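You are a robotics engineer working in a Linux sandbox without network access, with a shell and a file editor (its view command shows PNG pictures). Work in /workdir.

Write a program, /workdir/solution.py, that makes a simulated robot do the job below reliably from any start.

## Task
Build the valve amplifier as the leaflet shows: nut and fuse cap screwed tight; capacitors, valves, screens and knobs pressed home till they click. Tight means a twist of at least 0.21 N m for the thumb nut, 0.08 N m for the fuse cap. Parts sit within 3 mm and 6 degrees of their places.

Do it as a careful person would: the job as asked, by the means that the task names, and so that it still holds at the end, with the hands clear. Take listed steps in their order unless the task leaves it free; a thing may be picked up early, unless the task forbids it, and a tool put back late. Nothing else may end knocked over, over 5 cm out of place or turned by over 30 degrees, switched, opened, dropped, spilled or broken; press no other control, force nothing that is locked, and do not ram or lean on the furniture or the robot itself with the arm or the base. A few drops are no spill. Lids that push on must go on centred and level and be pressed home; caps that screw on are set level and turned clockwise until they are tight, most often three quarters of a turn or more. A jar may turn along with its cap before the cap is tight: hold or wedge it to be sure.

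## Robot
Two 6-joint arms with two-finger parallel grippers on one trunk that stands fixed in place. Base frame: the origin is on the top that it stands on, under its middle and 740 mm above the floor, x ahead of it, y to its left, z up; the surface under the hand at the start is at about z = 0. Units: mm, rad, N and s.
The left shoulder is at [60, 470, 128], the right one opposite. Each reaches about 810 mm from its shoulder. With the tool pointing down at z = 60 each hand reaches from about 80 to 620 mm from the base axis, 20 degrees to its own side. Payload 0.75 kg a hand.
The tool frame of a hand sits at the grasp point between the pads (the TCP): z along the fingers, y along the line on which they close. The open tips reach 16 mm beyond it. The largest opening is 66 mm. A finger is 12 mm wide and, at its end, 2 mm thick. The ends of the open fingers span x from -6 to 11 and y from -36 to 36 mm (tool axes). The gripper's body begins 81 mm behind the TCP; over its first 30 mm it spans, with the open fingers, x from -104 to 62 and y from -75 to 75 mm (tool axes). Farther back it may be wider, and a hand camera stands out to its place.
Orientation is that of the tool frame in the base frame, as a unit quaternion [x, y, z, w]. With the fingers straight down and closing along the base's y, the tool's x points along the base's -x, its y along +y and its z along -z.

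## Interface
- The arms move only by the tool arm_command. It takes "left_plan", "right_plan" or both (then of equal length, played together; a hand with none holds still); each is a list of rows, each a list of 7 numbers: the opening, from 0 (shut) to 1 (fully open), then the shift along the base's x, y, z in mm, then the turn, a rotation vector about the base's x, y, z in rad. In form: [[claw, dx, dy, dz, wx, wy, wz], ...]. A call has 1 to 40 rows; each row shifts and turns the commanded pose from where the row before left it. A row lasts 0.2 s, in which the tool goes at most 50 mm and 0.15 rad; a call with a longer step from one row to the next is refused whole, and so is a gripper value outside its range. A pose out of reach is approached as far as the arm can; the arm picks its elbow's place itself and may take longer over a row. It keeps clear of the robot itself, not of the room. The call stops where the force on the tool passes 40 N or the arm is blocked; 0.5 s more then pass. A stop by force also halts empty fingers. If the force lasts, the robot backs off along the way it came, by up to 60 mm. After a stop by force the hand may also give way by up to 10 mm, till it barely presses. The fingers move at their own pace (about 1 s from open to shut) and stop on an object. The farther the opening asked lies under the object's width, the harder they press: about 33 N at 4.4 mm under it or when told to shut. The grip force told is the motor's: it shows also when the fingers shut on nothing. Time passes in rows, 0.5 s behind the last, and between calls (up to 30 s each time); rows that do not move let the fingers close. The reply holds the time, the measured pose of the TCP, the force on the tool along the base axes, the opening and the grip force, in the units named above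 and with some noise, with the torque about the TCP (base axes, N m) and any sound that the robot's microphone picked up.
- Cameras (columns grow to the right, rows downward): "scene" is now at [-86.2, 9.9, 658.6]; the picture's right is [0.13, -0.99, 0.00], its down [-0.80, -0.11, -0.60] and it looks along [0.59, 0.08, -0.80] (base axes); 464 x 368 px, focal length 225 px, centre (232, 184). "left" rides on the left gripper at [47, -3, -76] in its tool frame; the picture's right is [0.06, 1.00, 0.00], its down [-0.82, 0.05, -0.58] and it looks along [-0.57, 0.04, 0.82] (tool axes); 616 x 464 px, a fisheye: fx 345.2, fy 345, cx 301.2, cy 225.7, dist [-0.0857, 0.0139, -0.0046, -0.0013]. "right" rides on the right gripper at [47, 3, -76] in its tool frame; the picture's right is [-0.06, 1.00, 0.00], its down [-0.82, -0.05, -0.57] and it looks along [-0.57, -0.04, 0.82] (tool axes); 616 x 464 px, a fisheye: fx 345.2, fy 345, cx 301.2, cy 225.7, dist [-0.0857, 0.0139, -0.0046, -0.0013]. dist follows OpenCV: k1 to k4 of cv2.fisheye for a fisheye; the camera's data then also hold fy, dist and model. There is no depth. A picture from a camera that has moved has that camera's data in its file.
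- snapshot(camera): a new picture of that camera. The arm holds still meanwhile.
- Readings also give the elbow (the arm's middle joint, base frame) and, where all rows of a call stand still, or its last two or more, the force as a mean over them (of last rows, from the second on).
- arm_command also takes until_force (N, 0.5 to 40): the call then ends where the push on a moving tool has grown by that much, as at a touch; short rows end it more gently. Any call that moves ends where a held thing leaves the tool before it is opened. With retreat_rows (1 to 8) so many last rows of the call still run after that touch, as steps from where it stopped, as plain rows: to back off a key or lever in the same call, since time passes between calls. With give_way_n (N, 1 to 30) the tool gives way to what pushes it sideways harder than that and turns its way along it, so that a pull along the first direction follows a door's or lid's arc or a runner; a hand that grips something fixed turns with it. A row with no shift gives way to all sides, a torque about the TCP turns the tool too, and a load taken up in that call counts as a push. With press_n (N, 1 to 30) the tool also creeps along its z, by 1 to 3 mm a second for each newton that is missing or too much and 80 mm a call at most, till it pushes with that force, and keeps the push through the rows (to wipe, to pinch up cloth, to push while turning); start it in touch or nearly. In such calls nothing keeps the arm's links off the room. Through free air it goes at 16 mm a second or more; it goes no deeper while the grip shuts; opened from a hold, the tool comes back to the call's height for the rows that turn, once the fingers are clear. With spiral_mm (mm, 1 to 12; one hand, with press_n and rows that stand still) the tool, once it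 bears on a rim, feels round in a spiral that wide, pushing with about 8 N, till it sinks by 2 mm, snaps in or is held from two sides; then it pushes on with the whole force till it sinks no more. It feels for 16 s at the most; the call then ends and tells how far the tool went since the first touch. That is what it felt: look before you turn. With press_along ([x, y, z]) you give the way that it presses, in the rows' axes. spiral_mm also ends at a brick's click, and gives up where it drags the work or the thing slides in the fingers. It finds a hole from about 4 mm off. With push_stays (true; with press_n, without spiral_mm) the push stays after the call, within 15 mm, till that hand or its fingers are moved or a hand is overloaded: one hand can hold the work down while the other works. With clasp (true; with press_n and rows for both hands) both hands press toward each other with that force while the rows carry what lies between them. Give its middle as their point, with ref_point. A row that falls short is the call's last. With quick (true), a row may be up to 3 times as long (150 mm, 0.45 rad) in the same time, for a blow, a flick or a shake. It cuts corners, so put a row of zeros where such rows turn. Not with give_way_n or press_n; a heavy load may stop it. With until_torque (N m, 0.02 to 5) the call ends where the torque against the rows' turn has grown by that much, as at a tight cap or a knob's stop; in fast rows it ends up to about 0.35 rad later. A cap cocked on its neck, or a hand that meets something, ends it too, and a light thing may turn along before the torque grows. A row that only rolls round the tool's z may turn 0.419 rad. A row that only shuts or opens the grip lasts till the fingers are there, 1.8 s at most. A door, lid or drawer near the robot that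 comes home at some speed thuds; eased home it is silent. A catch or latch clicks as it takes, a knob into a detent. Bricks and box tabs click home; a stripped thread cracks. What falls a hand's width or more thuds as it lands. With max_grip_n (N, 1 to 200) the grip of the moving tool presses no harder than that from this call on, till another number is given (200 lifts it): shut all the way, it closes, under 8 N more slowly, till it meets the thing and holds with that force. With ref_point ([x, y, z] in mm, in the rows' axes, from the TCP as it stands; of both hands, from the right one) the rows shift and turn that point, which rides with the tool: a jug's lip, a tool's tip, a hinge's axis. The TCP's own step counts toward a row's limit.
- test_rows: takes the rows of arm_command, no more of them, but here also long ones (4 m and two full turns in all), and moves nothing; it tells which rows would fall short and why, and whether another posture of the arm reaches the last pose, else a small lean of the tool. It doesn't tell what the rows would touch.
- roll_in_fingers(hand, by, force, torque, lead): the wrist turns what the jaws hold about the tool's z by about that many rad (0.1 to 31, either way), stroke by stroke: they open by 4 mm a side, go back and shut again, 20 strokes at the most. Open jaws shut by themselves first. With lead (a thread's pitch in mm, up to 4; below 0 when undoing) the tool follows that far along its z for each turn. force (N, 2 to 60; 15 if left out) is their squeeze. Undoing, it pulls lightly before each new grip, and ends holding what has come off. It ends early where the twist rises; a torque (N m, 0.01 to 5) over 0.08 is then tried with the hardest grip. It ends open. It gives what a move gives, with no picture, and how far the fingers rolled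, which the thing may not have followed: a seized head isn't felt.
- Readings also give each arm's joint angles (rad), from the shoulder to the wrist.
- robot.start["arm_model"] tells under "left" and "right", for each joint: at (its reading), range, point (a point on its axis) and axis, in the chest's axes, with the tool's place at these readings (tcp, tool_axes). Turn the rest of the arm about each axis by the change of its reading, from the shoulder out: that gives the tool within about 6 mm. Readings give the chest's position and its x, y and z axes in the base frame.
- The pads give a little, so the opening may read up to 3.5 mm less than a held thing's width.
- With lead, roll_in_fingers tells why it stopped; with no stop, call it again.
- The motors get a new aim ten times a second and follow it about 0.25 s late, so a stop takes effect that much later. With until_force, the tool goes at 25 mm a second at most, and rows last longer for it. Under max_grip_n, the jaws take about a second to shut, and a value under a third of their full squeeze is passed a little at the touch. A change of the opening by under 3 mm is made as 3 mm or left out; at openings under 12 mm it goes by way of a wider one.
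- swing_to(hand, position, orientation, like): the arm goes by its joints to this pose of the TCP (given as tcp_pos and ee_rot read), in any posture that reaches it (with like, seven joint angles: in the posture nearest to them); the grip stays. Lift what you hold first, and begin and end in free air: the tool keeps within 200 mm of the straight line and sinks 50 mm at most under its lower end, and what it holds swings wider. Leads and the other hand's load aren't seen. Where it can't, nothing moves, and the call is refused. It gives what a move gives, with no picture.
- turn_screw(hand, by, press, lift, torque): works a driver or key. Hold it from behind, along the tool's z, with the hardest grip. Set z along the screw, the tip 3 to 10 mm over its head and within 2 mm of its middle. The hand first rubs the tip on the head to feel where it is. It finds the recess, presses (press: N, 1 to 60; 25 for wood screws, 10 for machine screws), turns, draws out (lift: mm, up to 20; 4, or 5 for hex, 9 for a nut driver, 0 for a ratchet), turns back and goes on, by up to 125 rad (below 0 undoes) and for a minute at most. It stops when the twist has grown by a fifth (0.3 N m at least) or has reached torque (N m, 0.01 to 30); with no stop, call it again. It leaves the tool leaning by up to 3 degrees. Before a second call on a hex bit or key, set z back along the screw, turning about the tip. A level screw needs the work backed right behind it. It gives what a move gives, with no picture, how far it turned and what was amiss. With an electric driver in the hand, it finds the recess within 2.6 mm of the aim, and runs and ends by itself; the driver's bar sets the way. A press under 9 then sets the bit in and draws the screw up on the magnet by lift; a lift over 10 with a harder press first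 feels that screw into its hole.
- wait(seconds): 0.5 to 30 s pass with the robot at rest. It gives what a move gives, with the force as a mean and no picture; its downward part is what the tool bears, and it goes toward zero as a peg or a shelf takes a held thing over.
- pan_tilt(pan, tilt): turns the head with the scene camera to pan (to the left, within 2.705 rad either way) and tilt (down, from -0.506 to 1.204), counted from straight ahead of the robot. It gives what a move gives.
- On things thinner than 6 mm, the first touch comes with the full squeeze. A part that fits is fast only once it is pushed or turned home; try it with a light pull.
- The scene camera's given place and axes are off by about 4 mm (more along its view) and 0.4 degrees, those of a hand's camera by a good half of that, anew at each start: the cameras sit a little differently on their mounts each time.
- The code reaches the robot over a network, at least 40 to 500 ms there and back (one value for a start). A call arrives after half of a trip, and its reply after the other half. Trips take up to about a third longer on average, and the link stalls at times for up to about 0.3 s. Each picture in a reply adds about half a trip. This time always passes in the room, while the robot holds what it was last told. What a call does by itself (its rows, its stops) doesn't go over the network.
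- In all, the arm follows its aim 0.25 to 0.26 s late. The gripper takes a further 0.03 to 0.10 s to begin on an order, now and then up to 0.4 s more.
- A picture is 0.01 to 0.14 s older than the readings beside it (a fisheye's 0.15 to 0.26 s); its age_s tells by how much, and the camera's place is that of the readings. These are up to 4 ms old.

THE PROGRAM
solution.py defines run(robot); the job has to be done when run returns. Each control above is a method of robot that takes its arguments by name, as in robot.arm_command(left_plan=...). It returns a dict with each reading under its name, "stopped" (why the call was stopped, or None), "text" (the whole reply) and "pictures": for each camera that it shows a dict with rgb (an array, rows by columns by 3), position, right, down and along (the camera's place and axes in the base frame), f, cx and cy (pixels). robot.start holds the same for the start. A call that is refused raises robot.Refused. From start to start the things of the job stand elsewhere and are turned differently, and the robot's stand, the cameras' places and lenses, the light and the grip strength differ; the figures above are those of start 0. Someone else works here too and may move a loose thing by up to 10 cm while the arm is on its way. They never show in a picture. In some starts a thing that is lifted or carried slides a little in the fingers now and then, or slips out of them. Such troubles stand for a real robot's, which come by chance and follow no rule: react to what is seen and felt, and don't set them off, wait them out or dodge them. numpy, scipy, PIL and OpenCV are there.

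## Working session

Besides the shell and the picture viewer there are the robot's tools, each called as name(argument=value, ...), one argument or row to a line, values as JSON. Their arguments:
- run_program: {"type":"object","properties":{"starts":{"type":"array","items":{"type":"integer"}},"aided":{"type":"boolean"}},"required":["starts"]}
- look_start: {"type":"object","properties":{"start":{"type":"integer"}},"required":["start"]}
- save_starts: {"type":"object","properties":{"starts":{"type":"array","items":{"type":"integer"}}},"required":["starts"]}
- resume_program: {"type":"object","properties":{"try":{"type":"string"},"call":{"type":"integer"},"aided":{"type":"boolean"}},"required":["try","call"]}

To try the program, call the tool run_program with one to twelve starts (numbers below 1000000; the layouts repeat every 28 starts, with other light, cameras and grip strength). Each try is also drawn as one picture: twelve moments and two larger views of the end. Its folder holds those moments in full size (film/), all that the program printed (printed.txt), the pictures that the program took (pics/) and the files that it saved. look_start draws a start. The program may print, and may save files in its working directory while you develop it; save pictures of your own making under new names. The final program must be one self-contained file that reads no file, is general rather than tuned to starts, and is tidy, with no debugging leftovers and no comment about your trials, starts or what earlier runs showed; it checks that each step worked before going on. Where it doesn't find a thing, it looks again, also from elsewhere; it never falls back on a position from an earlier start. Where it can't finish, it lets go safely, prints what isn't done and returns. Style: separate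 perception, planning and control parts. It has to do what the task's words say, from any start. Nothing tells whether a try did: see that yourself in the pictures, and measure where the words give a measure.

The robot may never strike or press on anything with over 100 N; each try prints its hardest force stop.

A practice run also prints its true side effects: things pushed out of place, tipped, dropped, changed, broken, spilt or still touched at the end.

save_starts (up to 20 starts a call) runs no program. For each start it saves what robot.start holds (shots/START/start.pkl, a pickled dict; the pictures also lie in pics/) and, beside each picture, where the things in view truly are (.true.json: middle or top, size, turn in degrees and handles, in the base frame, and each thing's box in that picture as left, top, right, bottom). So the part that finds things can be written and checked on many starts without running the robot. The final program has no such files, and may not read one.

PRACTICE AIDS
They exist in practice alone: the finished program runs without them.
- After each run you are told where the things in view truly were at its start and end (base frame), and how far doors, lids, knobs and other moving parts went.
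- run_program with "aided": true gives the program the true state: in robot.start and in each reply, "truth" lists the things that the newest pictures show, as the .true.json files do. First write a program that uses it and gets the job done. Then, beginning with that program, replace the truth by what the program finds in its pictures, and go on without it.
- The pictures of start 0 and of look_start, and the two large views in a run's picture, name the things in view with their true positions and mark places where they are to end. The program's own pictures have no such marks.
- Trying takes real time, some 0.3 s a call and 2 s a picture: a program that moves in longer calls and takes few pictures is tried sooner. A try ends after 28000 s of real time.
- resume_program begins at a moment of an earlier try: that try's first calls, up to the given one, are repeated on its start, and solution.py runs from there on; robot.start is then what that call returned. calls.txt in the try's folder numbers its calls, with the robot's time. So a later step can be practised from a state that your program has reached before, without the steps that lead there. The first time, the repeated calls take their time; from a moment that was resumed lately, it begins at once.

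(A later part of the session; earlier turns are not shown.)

run_program(
  starts=[101,102,104,105,108,110,115,116,118],
  aided=true,
)

```text
start 101: the program ran to its end; ended at 1744 s after 902 calls; force stops 2, the hardest at 42 N; side effects: none; picture: runs/015_start101/film.png
truly, at the start (base frame, mm): amplifier chassis middle [389.0, 43.0, 46.0], turned -91.0 degrees; ring transformer middle [213.0, 464.0, 15.0], turned 112.0 degrees; clamp disc middle [304.0, 304.0, 6.0], turned 27.0 degrees; fuse middle [322.0, -166.0, 20.0], turned -90.0 degrees; thumb nut middle [102.0, -317.0, 7.0], turned 147.0 degrees; blue capacitor middle [176.0, -160.0, 15.0], turned 174.0 degrees; blue capacitor middle [413.0, -367.0, 15.0], turned -54.0 degrees; red rectifier valve middle [270.0, -331.0, 13.0], turned -87.0 degrees; large black valve middle [533.0, 313.0, 16.0], turned -20.0 degrees; large black valve middle [130.0, 327.0, 16.0], turned 6.0 degrees; small green valve middle [150.0, 136.0, 10.0], turned -19.0 degrees; valve screen middle [140.0, 42.0, 15.0], turned 58.0 degrees; small green valve middle [269.0, -169.0, 10.0], turned -116.0 degrees; valve screen middle [433.0, 330.0, 15.0], turned 131.0 degrees; small green valve middle [553.0, 443.0, 10.0], turned 99.0 degrees; valve screen middle [294.0, -261.0, 15.0], turned -169.0 degrees
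truly, at the end (base frame, mm): 
GIVEN UP screen V3
GIVEN UP screen V4

start 102: the program ran to its end; ended at 1750 s after 944 calls; force stops 2, the hardest at 40 N; side effects: va chassis is still touched; picture: runs/015_start102/film.png
truly, at the start (base frame, mm): amplifier chassis middle [228.0, 67.0, 46.0], turned 176.0 degrees; ring transformer middle [186.0, 263.0, 15.0], turned 82.0 degrees; clamp disc middle [417.0, 227.0, 6.0], turned -40.0 degrees; fuse middle [326.0, -97.0, 20.0], turned -114.0 degrees; thumb nut middle [327.0, -330.0, 7.0], turned 65.0 degrees; blue capacitor middle [90.0, -138.0, 15.0], turned -127.0 degrees; blue capacitor middle [312.0, -223.0, 15.0], turned 167.0 degrees; red rectifier valve middle [395.0, -272.0, 13.0], turned 114.0 degrees; large black valve middle [311.0, 237.0, 16.0], turned -67.0 degrees; large black valve middle [491.0, 320.0, 16.0], turned 101.0 degrees; small green valve middle [401.0, 374.0, 10.0], turned -133.0 degrees; valve screen middle [433.0, -186.0, 15.0], turned 152.0 degrees; small green valve middle [388.0, -86.0, 10.0], turned 55.0 degrees; valve screen middle [420.0, 476.0, 15.0], turned -179.0 degrees; small green valve middle [387.0, 304.0, 10.0], turned -36.0 degrees; valve screen middle [189.0, -210.0, 15.0], turned 36.0 degrees
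truly, at the end (base frame, mm): amplifier chassis middle [228.0, 68.0, 46.0], turned 175.0 degrees; ring transformer middle [330.0, -2.0, 55.0], turned 83.0 degrees; clamp disc middle [330.0, -2.0, 76.0], turned -62.0 degrees; thumb nut middle [330.0, -1.0, 92.0], turned 9.0 degrees; blue capacitor middle [83.0, -148.0, 15.0], turned 142.0 degrees; blue capacitor middle [177.0, 11.0, 63.0], turned -27.0 degrees; red rectifier valve middle [362.0, 62.0, 71.0], turned -5.0 degrees; large black valve middle [150.0, 81.0, 80.0], turned -77.0 degrees; large black valve middle [94.0, 87.0, 80.0], turned -63.0 degrees; valve screen middle [308.0, 67.0, 66.0], turned -178.0 degrees; valve screen middle [205.0, 76.0, 66.0], turned -115.0 degrees; valve screen middle [257.0, 72.0, 66.0], turned 55.0 degrees; blue knob middle [234.0, 134.0, 50.0], turned -154.0 degrees; yellow knob middle [495.0, -277.0, 10.0], turned 110.0 degrees; fuse cap middle [105.0, 17.0, 69.0], turned -95.0 degrees; grey block middle [335.0, -496.0, 53.0], turned -94.0 degrees
GIVEN UP thumb nut
GIVEN UP C1
Traceback (most recent call last):
  File "solution.py", line 2053, in build
    try: _build(self)
         ~~~~~~^^^^^^
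  File "solution.py", line 2010, in build
    self.fit(seat)
    ~~~~~~~~^^^^^^
  File "solution.py", line 1992, in fit
    return carrying.fit(seat)
           ~~~~~~~~~~~~^^^^^^
  File "solution.py", line 1896, in fit
    self.let_go(self.move.leave.opening)
    ~~~~~~~~~~~^^^^^^^^^^^^^^^^^^^^^^^^^
  File "solution.py", line 1826, in let_go
    self.hand.open_to(opening)
    ~~~~~~~~~~~~~~~~~^^^^^^^^^
  File "solution.py", line 1545, in open_to
    self.send(self.still(2))
    ~~~~~~~~~^^^^^^^^^^^^^^^
  File "solution.py", line 1466, in send
    reply = self.rig.call("arm_command", **{self.side + "_plan": [[float(v) for v in row] for row in now]}, **options)
  File "solution.py", line 2039, in call
    if r.get('t',0)>1750: raise RuntimeError('too long')
                          ^^^^^^^^^^^^^^^^^^^^^^^^^^^^^^
RuntimeError: too long

CRASH

start 104: the program ran to its end; ended at 1754 s after 755 calls; force stops 1, the hardest at 40 N; side effects: none; picture: runs/015_start104/film.png
truly, at the start (base frame, mm): amplifier chassis middle [348.0, 50.0, 46.0], turned -90.0 degrees; ring transformer middle [653.0, 347.0, 15.0], turned -46.0 degrees; clamp disc middle [374.0, 304.0, 6.0], turned -117.0 degrees; fuse middle [326.0, -149.0, 20.0], turned -94.0 degrees; thumb nut middle [507.0, -406.0, 7.0], turned -77.0 degrees; blue capacitor middle [240.0, -205.0, 15.0], turned 102.0 degrees; blue capacitor middle [166.0, -4.0, 15.0], turned 67.0 degrees; red rectifier valve middle [358.0, -237.0, 13.0], turned 173.0 degrees; large black valve middle [410.0, 395.0, 16.0], turned 136.0 degrees; large black valve middle [93.0, 309.0, 16.0], turned 143.0 degrees; small green valve middle [484.0, 158.0, 10.0], turned 90.0 degrees; valve screen middle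 [295.0, -315.0, 15.0], turned 158.0 degrees; small green valve middle [400.0, -151.0, 10.0], turned 168.0 degrees; valve screen middle [103.0, 148.0, 15.0], turned -77.0 degrees; small green valve middle [514.0, 328.0, 10.0], turned 16.0 degrees; valve screen middle [102.0, -238.0, 15.0], turned 43.0 degrees
truly, at the end (base frame, mm): amplifier chassis middle [343.0, 52.0, 46.0], turned -89.0 degrees; ring transformer middle [400.0, 162.0, 55.0], turned -82.0 degrees; clamp disc middle [401.0, 162.0, 76.0], turned -129.0 degrees; thumb nut middle [400.0, 161.0, 91.0], turned 35.0 degrees; blue capacitor middle [406.0, 8.0, 63.0], turned 130.0 degrees; blue capacitor middle [404.0, 73.0, 63.0], turned -36.0 degrees; red rectifier valve middle [358.0, -237.0, 13.0], turned 173.0 degrees; large black valve middle [410.0, 395.0, 16.0], turned 136.0 degrees; large black valve middle [93.0, 309.0, 16.0], turned 143.0 degrees; valve screen middle [336.0, 80.0, 66.0], turned -16.0 degrees; small green valve middle [131.0, -26.0, 23.0], turned -76.0 degrees; valve screen middle [336.0, 132.0, 66.0], turned -36.0 degrees; small green valve middle [335.0, 132.0, 63.0], turned -62.0 degrees; valve screen middle [102.0, -238.0, 15.0], turned 43.0 degrees; red knob middle [154.0, -104.0, 10.0], turned 84.0 degrees; blue knob middle [200.0, 416.0, 10.0], turned 55.0 degrees
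GIVEN UP thumb nut
GIVEN UP V3
GIVEN UP V4
Traceback (most recent call last):
  File "solution.py", line 2053, in build
    try: _build(self)
         ~~~~~~^^^^^^
  File "solution.py", line 2010, in build
    self.fit(seat)
    ~~~~~~~~^^^^^^
  File "solution.py", line 1983, in fit
    carrying = Carry(self.scout, move)
  File "solution.py", line 1777, in __init__
    self.hand = scout.rig.use(move.side)
                ~~~~~~~~~~~~~^^^^^^^^^^^
  File "solution.py", line 1600, in use
    hand.park()
    ~~~~~~~~~^^
  File "solution.py", line 1568, in park
    self.travel(self.arm.solve(self.parking))
    ~~~~~~~~~~~^^^^^^^^^^^^^^^^^^^^^^^^^^^^^^
  File "solution.py", line 1555, in travel
    return self.send(self.rows_through([self.aim] + poses + [self.as_read(tool) for tool in then]) + self.still(rest))
           ~~~~~~~~~^^^^^^^^^^^^^^^^^^^^^^^^^^^^^^^^^^^^^^^^^^^^^^^^^^^^^^^^^^^^^^^^^^^^^^^^^^^^^^^^^^^^^^^^^^^^^^^^^^
  File "solution.py", line 1466, in send
    reply = self.rig.call("arm_command", **{self.side + "_plan": [[float(v) for v in row] for row in now]}, **options)
  File "solution.py", line 2039, in call
    if r.get('t',0)>1750: raise RuntimeError('too long')
                          ^^^^^^^^^^^^^^^^^^^^^^^^^^^^^^
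RuntimeError: too long

CRASH

start 105: the program ran to its end; ended at 1718 s after 948 calls; force stops 0; side effects: none; picture: runs/015_start105/film.png
truly, at the start (base frame, mm): amplifier chassis middle [297.0, -12.0, 46.0], turned -89.0 degrees; ring transformer middle [378.0, 218.0, 15.0], turned -110.0 degrees; clamp disc middle [173.0, 327.0, 6.0], turned 19.0 degrees; fuse middle [214.0, -226.0, 20.0], turned -93.0 degrees; thumb nut middle [409.0, -281.0, 7.0], turned 2.0 degrees; blue capacitor middle [293.0, -386.0, 15.0], turned -112.0 degrees; blue capacitor middle [419.0, -345.0, 15.0], turned 26.0 degrees; red rectifier valve middle [104.0, -170.0, 13.0], turned -134.0 degrees; large black valve middle [355.0, 333.0, 16.0], turned 92.0 degrees; large black valve middle [281.0, 251.0, 16.0], turned 143.0 degrees; small green valve middle [299.0, 424.0, 10.0], turned 132.0 degrees; valve screen middle [177.0, -279.0, 15.0], turned 13.0 degrees; small green valve middle [108.0, 32.0, 10.0], turned -46.0 degrees; valve screen middle [479.0, 406.0, 15.0], turned 75.0 degrees; small green valve middle [530.0, 255.0, 10.0], turned 6.0 degrees; valve screen middle [520.0, -329.0, 15.0], turned -13.0 degrees
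truly, at the end (base frame, mm): amplifier chassis middle [295.0, -12.0, 46.0], turned -88.0 degrees; ring transformer middle [351.0, 98.0, 55.0], turned -124.0 degrees; clamp disc middle [351.0, 97.0, 76.0], turned 24.0 degrees; thumb nut middle [351.0, 98.0, 90.0], turned 115.0 degrees; blue capacitor middle [358.0, -55.0, 63.0], turned 5.0 degrees; blue capacitor middle [356.0, 10.0, 63.0], turned -156.0 degrees; red rectifier valve middle [284.0, 122.0, 71.0], turned -51.0 degrees; large black valve middle [294.0, -147.0, 80.0], turned -13.0 degrees; large black valve middle [292.0, -91.0, 80.0], turned -7.0 degrees; valve screen middle [286.0, 67.0, 66.0], turned -2.0 degrees; small green valve middle [286.0, 68.0, 63.0], turned -81.0 degrees; valve screen middle [290.0, -37.0, 66.0], turned 40.0 degrees; small green valve middle [288.0, 16.0, 63.0], turned 5.0 degrees; valve screen middle [289.0, 16.0, 66.0], turned 64.0 degrees; red knob middle [227.0, 56.0, 50.0], turned 10.0 degrees; blue knob middle [229.0, -14.0, 50.0], turned 93.0 degrees
GIVEN UP thumb nut

start 108: the program ran to its end; ended at 1554 s after 834 calls; force stops 1, the hardest at 40 N; side effects: none; picture: runs/015_start108/film.png
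truly, at the start (base frame, mm): amplifier chassis middle [226.0, 167.0, 46.0], turned 7.0 degrees; ring transformer middle [394.0, 465.0, 15.0], turned -121.0 degrees; clamp disc middle [335.0, 336.0, 6.0], turned -68.0 degrees; fuse middle [224.0, -132.0, 20.0], turned -106.0 degrees; thumb nut middle [369.0, -216.0, 7.0], turned 90.0 degrees; blue capacitor middle [149.0, -5.0, 15.0], turned 66.0 degrees; blue capacitor middle [416.0, -55.0, 15.0], turned 61.0 degrees; red rectifier valve middle [259.0, -16.0, 13.0], turned 56.0 degrees; large black valve middle [264.0, 328.0, 16.0], turned -86.0 degrees; large black valve middle [310.0, 525.0, 16.0], turned 113.0 degrees; small green valve middle [314.0, 424.0, 10.0], turned -169.0 degrees; valve screen middle [333.0, -6.0, 15.0], turned 151.0 degrees; small green valve middle [135.0, -136.0, 10.0], turned -154.0 degrees; valve screen middle [580.0, 373.0, 15.0], turned -165.0 degrees; small green valve middle [517.0, 408.0, 10.0], turned 103.0 degrees; valve screen middle [97.0, -259.0, 15.0], turned -89.0 degrees
truly, at the end (base frame, mm): amplifier chassis middle [225.0, 168.0, 46.0], turned 7.0 degrees; ring transformer middle [110.0, 214.0, 55.0], turned 161.0 degrees; clamp disc middle [111.0, 215.0, 75.0], turned -120.0 degrees; thumb nut middle [111.0, 214.0, 88.0], turned 35.0 degrees; blue capacitor middle [198.0, 227.0, 63.0], turned -5.0 degrees; blue capacitor middle [262.0, 235.0, 63.0], turned -7.0 degrees; red rectifier valve middle [93.0, 145.0, 72.0], turned 24.0 degrees; large black valve middle [304.0, 172.0, 80.0], turned 8.0 degrees; large black valve middle [360.0, 179.0, 80.0], turned -52.0 degrees; small green valve middle [198.0, 159.0, 63.0], turned 0.0 degrees; valve screen middle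 [147.0, 152.0, 66.0], turned -7.0 degrees; small green valve middle [175.0, -61.0, 23.0], turned -1.0 degrees; valve screen middle [250.0, 165.0, 66.0], turned 32.0 degrees; small green valve middle [250.0, 165.0, 63.0], turned -70.0 degrees; valve screen middle [198.0, 159.0, 66.0], turned 23.0 degrees; red knob middle [164.0, 94.0, 50.0], turned -113.0 degrees
GIVEN UP V2
GIVEN UP V1
GIVEN UP TONE

start 110: the program ran to its end; ended at 1751 s after 876 calls; force stops 1, the hardest at 40 N; side effects: va knob blue is still touched; picture: runs/015_start110/film.png
truly, at the start (base frame, mm): amplifier chassis middle [298.0, 0.0, 46.0], turned -90.0 degrees; ring transformer middle [247.0, 368.0, 15.0], turned -79.0 degrees; clamp disc middle [400.0, 250.0, 6.0], turned -11.0 degrees; fuse middle [215.0, -194.0, 20.0], turned -90.0 degrees; thumb nut middle [146.0, -159.0, 7.0], turned -50.0 degrees; blue capacitor middle [346.0, -258.0, 15.0], turned -169.0 degrees; blue capacitor middle [274.0, -318.0, 15.0], turned -107.0 degrees; red rectifier valve middle [362.0, -386.0, 13.0], turned -112.0 degrees; large black valve middle [142.0, 149.0, 16.0], turned 67.0 degrees; large black valve middle [506.0, 345.0, 16.0], turned -5.0 degrees; small green valve middle [509.0, 299.0, 10.0], turned -174.0 degrees; valve screen middle [89.0, -246.0, 15.0], turned -131.0 degrees; small green valve middle [436.0, -13.0, 10.0], turned -57.0 degrees; valve screen middle [92.0, 22.0, 15.0], turned -65.0 degrees; small green valve middle [282.0, 233.0, 10.0], turned -102.0 degrees; valve screen middle [522.0, -339.0, 15.0], turned -42.0 degrees
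truly, at the end (base frame, mm): amplifier chassis middle [295.0, 2.0, 46.0], turned -89.0 degrees; ring transformer middle [353.0, 110.0, 55.0], turned -101.0 degrees; clamp disc middle [353.0, 111.0, 76.0], turned -35.0 degrees; thumb nut middle [353.0, 111.0, 88.0], turned 19.0 degrees; blue capacitor middle [356.0, 23.0, 63.0], turned -36.0 degrees; blue capacitor middle [357.0, -42.0, 63.0], turned 52.0 degrees; red rectifier valve middle [286.0, 135.0, 71.0], turned -26.0 degrees; large black valve middle [290.0, -77.0, 80.0], turned 53.0 degrees; large black valve middle [291.0, -133.0, 80.0], turned 38.0 degrees; valve screen middle [288.0, 30.0, 66.0], turned 19.0 degrees; valve screen middle [288.0, 81.0, 66.0], turned -28.0 degrees; valve screen middle [289.0, -22.0, 66.0], turned 46.0 degrees; red knob middle [228.0, 71.0, 50.0], turned -16.0 degrees; blue knob middle [230.0, 2.0, 77.0], turned 125.0 degrees; yellow knob middle [418.0, -280.0, 10.0], turned 34.0 degrees; fuse cap middle [358.0, -115.0, 64.0], turned -113.0 degrees
GIVEN UP thumb nut
Traceback (most recent call last):
  File "solution.py", line 2053, in build
    try: _build(self)
         ~~~~~~^^^^^^
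  File "solution.py", line 2010, in build
    self.fit(seat)
    ~~~~~~~~^^^^^^
  File "solution.py", line 1992, in fit
    return carrying.fit(seat)
           ~~~~~~~~~~~~^^^^^^
  File "solution.py", line 1861, in fit
    hand.correct(goal(seat.clear + 16), rest=3)
    ~~~~~~~~~~~~^^^^^^^^^^^^^^^^^^^^^^^^^^^^^^^
  File "solution.py", line 1507, in correct
    return self.go(goal, speed, rest, **options)
           ~~~~~~~^^^^^^^^^^^^^^^^^^^^^^^^^^^^^^
  File "solution.py", line 1502, in go
    return self.send(rows + self.still(rest), **options)
           ~~~~~~~~~^^^^^^^^^^^^^^^^^^^^^^^^^^^^^^^^^^^^
  File "solution.py", line 1466, in send
    reply = self.rig.call("arm_command", **{self.side + "_plan": [[float(v) for v in row] for row in now]}, **options)
  File "solution.py", line 2039, in call
    if r.get('t',0)>1750: raise RuntimeError('too long')
                          ^^^^^^^^^^^^^^^^^^^^^^^^^^^^^^
RuntimeError: too long

CRASH

start 115: the program ran to its end; ended at 1751 s after 837 calls; force stops 6, the hardest at 47 N; side effects: va screen0 is still touched; picture: runs/015_start115/film.png
truly, at the start (base frame, mm): amplifier chassis middle [298.0, 0.0, 46.0], turned -90.0 degrees; ring transformer middle [601.0, 290.0, 15.0], turned -89.0 degrees; clamp disc middle [177.0, 319.0, 6.0], turned 179.0 degrees; fuse middle [269.0, -200.0, 20.0], turned -89.0 degrees; thumb nut middle [458.0, -307.0, 7.0], turned 173.0 degrees; blue capacitor middle [354.0, -230.0, 15.0], turned 114.0 degrees; blue capacitor middle [249.0, -267.0, 15.0], turned 4.0 degrees; red rectifier valve middle [463.0, -242.0, 13.0], turned -7.0 degrees; large black valve middle [346.0, 301.0, 16.0], turned -23.0 degrees; large black valve middle [56.0, 128.0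, 16.0], turned -122.0 degrees; small green valve middle [435.0, 64.0, 10.0], turned -115.0 degrees; valve screen middle [361.0, -336.0, 15.0], turned -95.0 degrees; small green valve middle [83.0, -202.0, 10.0], turned -115.0 degrees; valve screen middle [466.0, 408.0, 15.0], turned -60.0 degrees; small green valve middle [269.0, 390.0, 10.0], turned -142.0 degrees; valve screen middle [272.0, -365.0, 15.0], turned -125.0 degrees
truly, at the end (base frame, mm): amplifier chassis middle [297.0, -5.0, 46.0], turned -91.0 degrees; ring transformer middle [659.0, 236.0, 24.0], turned 79.0 degrees; clamp disc middle [655.0, 112.0, 14.0], turned -175.0 degrees; blue capacitor middle [597.0, -139.0, 35.0], turned -4.0 degrees; blue capacitor middle [609.0, -75.0, 35.0], turned -47.0 degrees; red rectifier valve middle [464.0, -272.0, 13.0], turned -102.0 degrees; large black valve middle [346.0, 301.0, 16.0], turned -23.0 degrees; large black valve middle [56.0, 128.0, 16.0], turned -122.0 degrees; valve screen middle [365.0, -298.0, 55.0], turned 60.0 degrees; small green valve middle [291.0, -28.0, 64.0], turned 2.0 degrees; valve screen middle [292.0, 75.0, 66.0], turned -149.0 degrees; small green valve middle [292.0, 75.0, 63.0], turned 23.0 degrees; valve screen middle [272.0, -365.0, 15.0], turned -125.0 degrees; red knob middle [132.0, -141.0, 10.0], turned 60.0 degrees; blue knob middle [338.0, 216.0, 10.0], turned -74.0 degrees; yellow knob middle [123.0, -38.0, 10.0], turned -61.0 degrees
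GIVEN UP transformer
GIVEN UP clamp disc
GIVEN UP thumb nut
GIVEN UP fuse cap
GIVEN UP C1
GIVEN UP C2
GIVEN UP V3
Traceback (most recent call last):
  File "solution.py", line 2053, in build
    try: _build(self)
         ~~~~~~^^^^^^
  File "solution.py", line 2010, in build
    self.fit(seat)
    ~~~~~~~~^^^^^^
  File "solution.py", line 1993, in fit
    carrying.set_down()
    ~~~~~~~~~~~~~~~~~^^
  File "solution.py", line 1834, in set_down
    hand.come_over(shifted(goal, UP * 25), 20, 2)
    ~~~~~~~~~~~~~~^^^^^^^^^^^^^^^^^^^^^^^^^^^^^^^
  File "solution.py", line 1560, in come_over
    return self.travel(self.arm.solve(shifted(tool, UP * max(heights, default=0))), tool, rest=rest)
           ~~~~~~~~~~~^^^^^^^^^^^^^^^^^^^^^^^^^^^^^^^^^^^^^^^^^^^^^^^^^^^^^^^^^^^^^^^^^^^^^^^^^^^^^^
  File "solution.py", line 1555, in travel
    return self.send(self.rows_through([self.aim] + poses + [self.as_read(tool) for tool in then]) + self.still(rest))
           ~~~~~~~~~^^^^^^^^^^^^^^^^^^^^^^^^^^^^^^^^^^^^^^^^^^^^^^^^^^^^^^^^^^^^^^^^^^^^^^^^^^^^^^^^^^^^^^^^^^^^^^^^^^
  File "solution.py", line 1466, in send
    reply = self.rig.call("arm_command", **{self.side + "_plan": [[float(v) for v in row] for row in now]}, **options)
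  File "solution.py", line 2039, in call
    if r.get('t',0)>1750: raise RuntimeError('too long')
                          ^^^^^^^^^^^^^^^^^^^^^^^^^^^^^^
RuntimeError: too long

CRASH

start 116: the program ran to its end; ended at 1752 s after 862 calls; force stops 1, the hardest at 43 N; side effects: va knob red is still touched; picture: runs/015_start116/film.png
truly, at the start (base frame, mm): amplifier chassis middle [348.0, 50.0, 46.0], turned -90.0 degrees; ring transformer middle [532.0, 376.0, 15.0], turned 87.0 degrees; clamp disc middle [276.0, 341.0, 6.0], turned 85.0 degrees; fuse middle [412.0, -153.0, 20.0], turned -110.0 degrees; thumb nut middle [375.0, -226.0, 7.0], turned 24.0 degrees; blue capacitor middle [275.0, -166.0, 15.0], turned 114.0 degrees; blue capacitor middle [185.0, -92.0, 15.0], turned -104.0 degrees; red rectifier valve middle [591.0, -320.0, 13.0], turned 36.0 degrees; large black valve middle [405.0, 366.0, 16.0], turned -19.0 degrees; large black valve middle [467.0, 267.0, 16.0], turned -26.0 degrees; small green valve middle [193.0, 486.0, 10.0], turned -65.0 degrees; valve screen middle [121.0, -74.0, 15.0], turned -72.0 degrees; small green valve middle [480.0, -87.0, 10.0], turned 161.0 degrees; valve screen middle [169.0, 199.0, 15.0], turned -55.0 degrees; small green valve middle [226.0, 264.0, 10.0], turned 175.0 degrees; valve screen middle [490.0, -215.0, 15.0], turned -167.0 degrees
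truly, at the end (base frame, mm): amplifier chassis middle [343.0, 53.0, 46.0], turned -88.0 degrees; ring transformer middle [400.0, 162.0, 55.0], turned 59.0 degrees; clamp disc middle [401.0, 162.0, 76.0], turned 70.0 degrees; thumb nut middle [400.0, 162.0, 91.0], turned 1.0 degrees; blue capacitor middle [405.0, 74.0, 63.0], turned -37.0 degrees; blue capacitor middle [406.0, 9.0, 63.0], turned -47.0 degrees; red rectifier valve middle [334.0, 186.0, 71.0], turned -40.0 degrees; large black valve middle [341.0, -82.0, 80.0], turned -63.0 degrees; large black valve middle [339.0, -27.0, 80.0], turned -39.0 degrees; small green valve middle [193.0, 486.0, 10.0], turned -65.0 degrees; valve screen middle [337.0, 80.0, 66.0], turned 10.0 degrees; valve screen middle [336.0, 132.0, 66.0], turned -79.0 degrees; valve screen middle [338.0, 28.0, 66.0], turned 2.0 degrees; red knob middle [276.0, 121.0, 56.0], turned 85.0 degrees; blue knob middle [354.0, 266.0, 10.0], turned 58.0 degrees; yellow knob middle [352.0, -324.0, 10.0], turned -62.0 degrees
GIVEN UP thumb nut
GIVEN UP V4
Traceback (most recent call last):
  File "solution.py", line 2053, in build
    try: _build(self)
         ~~~~~~^^^^^^
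  File "solution.py", line 2010, in build
    self.fit(seat)
    ~~~~~~~~^^^^^^
  File "solution.py", line 1992, in fit
    return carrying.fit(seat)
           ~~~~~~~~~~~~^^^^^^
  File "solution.py", line 1872, in fit
    hand.correct(goal(seat.entry - 7, aside), 12)
    ~~~~~~~~~~~~^^^^^^^^^^^^^^^^^^^^^^^^^^^^^^^^^
  File "solution.py", line 1507, in correct
    return self.go(goal, speed, rest, **options)
           ~~~~~~~^^^^^^^^^^^^^^^^^^^^^^^^^^^^^^
  File "solution.py", line 1502, in go
    return self.send(rows + self.still(rest), **options)
           ~~~~~~~~~^^^^^^^^^^^^^^^^^^^^^^^^^^^^^^^^^^^^
  File "solution.py", line 1466, in send
    reply = self.rig.call("arm_command", **{self.side + "_plan": [[float(v) for v in row] for row in now]}, **options)
  File "solution.py", line 2039, in call
    if r.get('t',0)>1750: raise RuntimeError('too long')
                          ^^^^^^^^^^^^^^^^^^^^^^^^^^^^^^
RuntimeError: too long

CRASH

start 118: the program ran to its end; ended at 5 s after 3 calls; force stops 0; side effects: none; picture: runs/015_start118/film.png
truly, at the start (base frame, mm): amplifier chassis middle [346.0, 72.0, 46.0], turned -89.0 degrees; ring transformer middle [364.0, 307.0, 15.0], turned 43.0 degrees; clamp disc middle [343.0, 501.0, 6.0], turned -101.0 degrees; fuse middle [319.0, -154.0, 20.0], turned -93.0 degrees; thumb nut middle [136.0, -356.0, 7.0], turned -5.0 degrees; blue capacitor middle [484.0, -271.0, 15.0], turned -176.0 degrees; blue capacitor middle [192.0, -29.0, 15.0], turned -89.0 degrees; red rectifier valve middle [483.0, -208.0, 13.0], turned -15.0 degrees; large black valve middle [522.0, 330.0, 16.0], turned 154.0 degrees; large black valve middle [388.0, 405.0, 16.0], turned -129.0 degrees; small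 green valve middle [243.0, 488.0, 10.0], turned -125.0 degrees; valve screen middle [413.0, -140.0, 15.0], turned -72.0 degrees; small green valve middle [252.0, -166.0, 10.0], turned -52.0 degrees; small green valve middle [146.0, 255.0, 10.0], turned -58.0 degrees; valve screen middle [60.0, -104.0, 15.0], turned -139.0 degrees; red knob middle [324.0, -311.0, 10.0], turned -112.0 degrees
truly, at the end (base frame, mm): amplifier chassis middle [346.0, 72.0, 46.0], turned -89.0 degrees; ring transformer middle [364.0, 307.0, 15.0], turned 43.0 degrees; clamp disc middle [343.0, 501.0, 6.0], turned -101.0 degrees; fuse middle [319.0, -154.0, 20.0], turned -93.0 degrees; thumb nut middle [136.0, -356.0, 7.0], turned -5.0 degrees; blue capacitor middle [484.0, -271.0, 15.0], turned -176.0 degrees; blue capacitor middle [192.0, -29.0, 15.0], turned -89.0 degrees; red rectifier valve middle [483.0, -208.0, 13.0], turned -15.0 degrees; large black valve middle [522.0, 330.0, 16.0], turned 154.0 degrees; large black valve middle [388.0, 405.0, 16.0], turned -129.0 degrees; small green valve middle [243.0, 488.0, 10.0], turned -125.0 degrees; valve screen middle [413.0, -140.0, 15.0], turned -72.0 degrees; small green valve middle [252.0, -166.0, 10.0], turned -52.0 degrees; valve screen middle [568.0, 439.0, 15.0], turned 6.0 degrees; small green valve middle [146.0, 255.0, 10.0], turned -58.0 degrees; valve screen middle [60.0, -104.0, 15.0], turned -139.0 degrees
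Traceback (most recent call last):
  File "solution.py", line 2053, in build
    try: _build(self)
         ~~~~~~^^^^^^
  File "solution.py", line 2006, in build
    self.scout.survey()
    ~~~~~~~~~~~~~~~~~^^
  File "solution.py", line 1654, in survey
    self.find_furniture()
    ~~~~~~~~~~~~~~~~~~~^^
  File "solution.py", line 1631, in find_furniture
    raise Trouble("the chassis is not in view")
<run_path>.Trouble: the chassis is not in view

CRASH
```

```bash
cd /workdir; ls; ls runs | tail -20; wc -l dev/src/*
```

```text
dev
pics
runs
shots
solution.py
start0
v
011_start0
011_start23
012_start0
012_start23
013_start0
013_start23
013_start9
014_start0
014_start12
014_start23
014_start9
015_start101
015_start102
015_start104
015_start105
015_start108
015_start110
015_start115
015_start116
015_start118
     8 dev/src/00_head.py
    21 dev/src/05_kit.py
   146 dev/src/06_parts.py
   146 dev/src/10_geometry.py
   182 dev/src/20_pictures.py
   232 dev/src/22_chassis.py
    25 dev/src/24_table.py
   258 dev/src/26_parts.py
   189 dev/src/30_room.py
   183 dev/src/32_moves.py
   223 dev/src/40_hand.py
   152 dev/src/50_scout.py
   185 dev/src/60_handling.py
    66 dev/src/70_build.py
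  2016 total
```

```bash
cd /workdir/dev; cat src/60_handling.py src/70_build.py dbg.py
```

```text
# =====================================================================================================
# Control: handling one part
# =====================================================================================================

class Carry:
    """One hand's work on one part: it takes the part, then sets it down or fits it."""

    def __init__(self, scout, move):
        self.scout, self.room, self.move = scout, scout.room, move
        self.hand = scout.rig.use(move.side)
        self.kind = move.grip.kind
        self.held = None

    @property
    def part(self):
        frame = self.hand.tool @ self.held
        return Part(self.kind, frame[:3, 3], frame[:3, 2], way_round=1.0)

    def check_grip(self):
        note('gap', self.hand.gap, 'of', self.move.grip.width)
        if not -4.5 < self.hand.gap - self.move.grip.width < 2.5:
            raise Trouble(f"the {self.kind.name} is not in the fingers")

    def approach(self, part):
        """Goes to look at the part; returns it as seen, with the tool pose for the grip or None if that has to be planned anew."""
        hand, stance = self.hand, self.move.take.tool
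        lookout = shifted(stance, 25 * UP - 45 * stance[:3, 2] + 20 * stance[:3, 0] * (self.move.grip.slant in UPRIGHT_SLANTS))
        hand.claw = self.move.take.opening / MAX_GAP
        hand.come_over(lookout if hand.arm.ease(lookout) > -0.1 else shifted(stance, 50 * UP), 12, 3)
        seen = self.scout.inspect(hand, part)
        if seen.axis @ part.axis < 0.95 or np.linalg.norm(seen.middle - part.middle) > 10:
            return seen, None
        return seen, aligned(stance, inverse(stance) @ payload(part).frame, payload(seen).foot, seen.axis)

    def take(self, part, stance):
        hand = self.hand
        hand.settle(shifted(stance, UP * (part.top + 9 - lowest_tip(stance))), 1.8, 4)
        met = hand.correct(shifted(stance, UP * 6), until_force=20)["stopped"] or hand.correct(stance, 30)["stopped"]
        note('at', met, step_between(hand.tool, stance)[:3], hand.force)
        miss = step_between(hand.tool, stance)
        if not met and (np.hypot(*miss[:2]) > 1.8 or miss[2] < -1.5):
            hand.correct(stance, 30)
            note('at', met, step_between(hand.tool, stance)[:3], hand.force)
        hand.shut(20 if self.kind is FUSE else 200)
        self.room.parts.remove(part)
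        held = inverse(hand.tool) @ payload(part).frame
        self.held = nudged(held, np.r_[0, -held[1, 3], 0, turn_between(held[:3, 2], unit(held[:3, 2] * [1, 0, 1]))])
        note('in hand', held[:3, 3], held[:3, 2] * 57.3, held=self.held, kind=self.kind.name)
        self.check_grip()
        hand.load = self.move.grip.load
        if part.kind is FUSE_STAND:
            self.room.parts.append(Part(EMPTY_STAND, part.foot, UP))
            hand.rise(22, speed=20)
        hand.rise(45)
        self.check_grip()

    def let_go(self, opening):
        top = self.part.top
        self.hand.open_to(opening)
        self.hand.load, self.held = NO_BALLS, None
        self.hand.rise(top + 28 - self.hand.tips)

    def set_down(self):
        """Leaves the part at its stop on the table."""
        hand, stop = self.hand, self.move.stop
        goal = aligned(self.move.leave.tool, self.held, stop.foot, stop.axis)
        hand.come_over(shifted(goal, UP * 25), 20, 2)
        self.check_grip()
        hand.settle(shifted(goal, UP * 14), 4, 4)
        note('picture', hand.look() and 'put')
        met = hand.touch_down(36)
        note('touch', met, 'z off', hand.tool[2, 3] - goal[2, 3], hand.force)
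        self.check_grip()
        left = Part(self.kind, np.r_[self.part.foot[:2], stop.foot[2]], stop.axis, way_round=1.0)
        self.let_go(self.move.leave.opening)
        self.room.parts.append(left)

    def fit(self, seat):
        """Puts the part into its seat and makes it fast there."""
        hand, model = self.hand, self.room.calibration
        chassis = model.chassis

        def goal(height, aside=(0, 0)):
            frame = seat.frame(chassis, height)
            return aligned(self.move.leave.tool, self.held, frame[:3, 3] + [*aside, 0], frame[:3, 2])

        def offset():
            return carry(inverse(seat.frame(chassis, 0)), self.part.foot)

        def tilt():
            return 57.3 * (self.part.axis @ chassis[:3, :3])[:2]

        hand.come_over(goal(seat.clear + 34), 10, 2)
        hand.correct(goal(seat.clear + 16), rest=3)
        self.check_grip()
        chassis = self.scout.chassis_seen(hand.look(), self.part)
        if seat.clear > seat.entry:
            hand.settle(goal(seat.clear + 6), 1.2, 3)
            hand.correct(goal(seat.entry + 9), 40, until_force=20)
            note('over', offset(), hand.force)
        sunk = seat.entry - 2.5
        for attempt, aside in enumerate(((0, 0), (0, 0), (0.9, 0.5), (-0.9, 0.5), (0, -1.0))):
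            hand.settle(goal(seat.entry + 4, aside), 0.7, 2, 5)
            before = offset()
            hand.correct(goal(seat.entry - 7, aside), 12)
            note('peck', attempt, before, '->', offset() - UP * seat.entry, tilt(), hand.force, hand.gap)
            if offset()[2] < sunk:
                break
            hand.go(goal(seat.entry + 8))
        else:
            hand.settle(goal(seat.entry + 4), 0.7, 2, 5)
            hand.feel(9, 4)
            note('spiral', offset() - UP * seat.entry, tilt(), hand.force, hand.gap)
        if seat.way != SCREW:
            reply = hand.go(goal(seat.home - 2), 25)
            note('down', offset() - UP * seat.home, tilt(), hand.force, hand.gap)
        if seat.way == PRESS:
            for force in (8, 14, 20, 26, 32):
                if "click" in reply["text"]:
                    break
                reply = hand.go(goal(seat.home), 25, 3, force)
                note('push', force, offset() - UP * seat.home, tilt(), hand.force, hand.gap)
                if reply["stopped"]:
                    break
            hand.go(goal(offset()[2]))
        if seat.way == SCREW:
            hand.go(goal(offset()[2]), push=3)
            self.screw(seat, chassis)
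        self.let_go(self.move.leave.opening)
        hand.send(hand.still(2))
        note('picture', hand.look() and 'after')
        self.room.filled.append(seat)

    def screw(self, seat, chassis):
        hand = self.hand
        back, forth = free_roll(self.room, hand.arm, hand.tool)
        grip = 200 if self.kind is NUT else VARIANT('cap grip', (16, 200, 200))
        low = VARIANT('low', (0.06, 0.1))
        turned, height = 0.0, self.part.foot[2]

        def offset():
            return carry(inverse(seat.frame(chassis, 0)), self.part.foot)

        note('roll range', float(back), float(forth), 'twist', float(hand.twist))
        for index in range(16):
            for _ in range(4):
                before = hand.posture[5]
                if hand.roll_to(forth) < 0.3:
                    break
                reply = hand.send(hand.roll_rows(hand.roll_to(forth) - 0.25, 0.3), until_torque=low)
                turned += abs(hand.posture[5] - before)
                note('rolled', float(turned), 'twist', float(hand.twist), hand.force, offset(), hand.gap)
                self.check_grip()
                if not reply["stopped"]:
                    break
                reached = 0
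                for torque in (0.1, 0.15, 0.2, 0.25, 0.3, 0.4):
                    if hand.roll_to(forth) < 0.05:
                        break
                    before = hand.posture[5]
                    reply = hand.send(hand.roll_rows(0.24, 0.02), until_torque=torque)
                    turned += abs(hand.posture[5] - before)
                    note('slow', torque, 'by %.3f' % abs(hand.posture[5] - before), 'twist', float(hand.twist), hand.force, offset(), hand.gap)
                    if not reply["stopped"]:
                        break
                    reached = torque
                if reached > seat.torque:
                    note('TIGHT', reached, float(turned))
                    return
                if np.hypot(*offset()[:2]) > 3:
                    break
            if np.hypot(*offset()[:2]) > 8:
                raise Trouble("the hand has wandered")
            hand.claw = (self.move.grip.width + 12) / MAX_GAP
            hand.send(hand.still(1) + hand.roll_rows(hand.roll_to(back)) + hand.still(2))
            frame = seat.frame(chassis, max(height - turned / (2 * math.pi), seat.home))
            hand.settle(aligned(hand.tool, inverse(self.move.grip.tool), frame[:3, 3], frame[:3, 2]), 1.2, 2.5)
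            note('picture', hand.look() and 'stroke')
            hand.shut(grip)
            self.held = inverse(hand.tool) @ frame
            note('regrip', hand.gap, float(hand.twist), self.held[:3, 3])
            self.check_grip()
        note('NOT TIGHT')


# =====================================================================================================
# The job
# =====================================================================================================

class Builder:
    """Works through the leaflet's steps."""

    def __init__(self, robot):
        self.rig = Rig(robot)
        self.scout = Scout(self.rig)

    def fit(self, seat):
        room, kind = self.rig.room, FUSE_STAND if seat.kind is FUSE else seat.kind
        near, shunned, troubles, spare = seat.frame(room.calibration.chassis, 0)[:3, 3], [], 0, None
        needed = sum(step.kind is seat.kind for step in STEPS[STEPS.index(seat):])
        for _ in range(14):
            carrying = None
            try:
                if sum(part.kind is kind for part in room.parts) < needed:
                    self.scout.search(kind, near)
                loose = [part for part in room.parts if part.kind is kind]
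                if not loose:
                    note('NONE TO BE SEEN')
                    break
                part = min(loose, key=lambda part: np.linalg.norm(part.middle - near))
                near = part.middle
                move = MovePlanner(room, part, seat).plan(shunned)
                if move is None:
                    raise Trouble(f"no hand gets at the {seat.kind.name}")
                note('plan', move.side, move.grip.slant, float(move.cost), part.middle, part.axis, '->', move.stop and (move.stop.middle, move.stop.state))
                carrying = Carry(self.scout, move)
                part, stance = carrying.approach(part)
                if part.state == LYING and part.way_round < 0.35 and part.kind in TUBES and spare is None:
                    spare = self.scout.look_at_end(move.side, part)
                    continue
                if stance is None:
                    continue
                carrying.take(part, stance)
                if move.stop is None:
                    return carrying.fit(seat)
                carrying.set_down()
                near = move.stop.middle
            except Trouble as trouble:
                note('TROUBLE', trouble)
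                troubles += 1
                if carrying and carrying.held is not None:
                    note('picture', carrying.hand.look() and 'trouble')
                    carrying.let_go(move.take.opening)
                if troubles > 2:
                    break
        note('GIVEN UP', seat.name)

    def build(self):
        self.scout.survey()
        note('stock', len(self.rig.room.parts))
        for seat in STEPS:
            note('=====', seat.name)
            self.fit(seat)
        for hand in self.rig.hands.values():
            hand.park()


def run(robot):
    Builder(robot).build()
import pickle, time, traceback, random, resource
LOG=[];_call=Rig.call;_look=Hand.look;_build=Builder.build;STATE={};RIG=[]
QUIET=('_tcp_pos','_ee_rot','_ft_force','_moment','_finger_gap','_grasp_force','_joint angles','_elbow','chest ','head pan','joints allow','mean force','stops so far')
def VARIANT(name,options):
    v=random.SystemRandom().choice(options);note('variant',name,v);return v
def save():
    rig=RIG[0];room=rig.room
    pickle.dump(dict(log=LOG,cal=rig.calibration.__dict__|{'arms':None},leaflet=room.leaflet if room else None,bare=room.bare if room else None),open('log.pkl','wb'))
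def note(*a,**k):
    STATE.update(k)
    if a[0]=='=====': STATE['step']=a[1];save()
    if a[0]=='picture':
        if a[1]: LOG[-1]['tag']=a[1]+' '+STATE.get('step','')
        return
    if a[0] in('look','track'): LOG[-1]['tag']=a[0]+' '+STATE.get('step','')
    t=[e['o']['t'] for e in LOG[-5:] if 't' in e['o']]
    open('notes.txt','a').write('[%d %.0fs] '%(len(LOG),t[-1] if t else 0)+' '.join(str(x) if not isinstance(x,float) else '%.2f'%x for x in a).replace('array','')+'\n')
    if a[0] in('GIVEN UP','CRASH'): print(*a)
def call(self,control,**a):
    r=_call(self,control,**a)
    if r.get('t',0)>1750: raise RuntimeError('too long')
    a={k:np.array(v,np.float32) if 'plan' in k else v for k,v in a.items()}
    extra=' | '.join(l for l in r['text'].split('\n') if l.strip() and not any(k in l for k in QUIET) and not l.startswith('t:') and not l.startswith('truth'))
    LOG.append(dict(kind=control,args=a,o={k:v for k,v in r.items() if k not in('pictures','text','truth') and 'chest' not in k and 'elbow' not in k},tool={h:x.tool for h,x in self.hands.items()},text=extra if control!='snapshot' else '',tag='',chassis=self.calibration.chassis if self.calibration.chassis_places else None,state=dict(STATE)))
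    if control!='snapshot' and (extra or r['stopped']): note('   ',(extra or r['stopped'])[:150])
    if control=='snapshot':
        LOG[-1]['data']={k:v for k,v in r['pictures'][a['camera']].items() if k!='rgb'}
        if 'truth' in r: LOG[-1]['truth']=[(t['name'],t['centre'],t.get('tilt'),t.get('foot_top_z')) for t in r['truth']]
        if self.room: LOG[-1].update(parts=[(p.kind.name,p.foot,p.axis) for p in self.room.parts],filled=[s.name for s in self.room.filled])
    return r
def look(self):
    p=_look(self);LOG[-1].update(place=p.place,side=self.side,gap=self.gap,joints=self.joints,mount=self.model.mount(self.side));return p
def build(self):
    RIG.append(self.rig)
    try: _build(self)
    except Exception: print(traceback.format_exc());note('CRASH')
    note('END','cpu',time.process_time(),'MB',resource.getrusage(resource.RUSAGE_SELF).ru_maxrss//1024);save()
Rig.call=call;Hand.look=look;Builder.build=build
np.set_printoptions(precision=1,suppress=True,linewidth=170)
```

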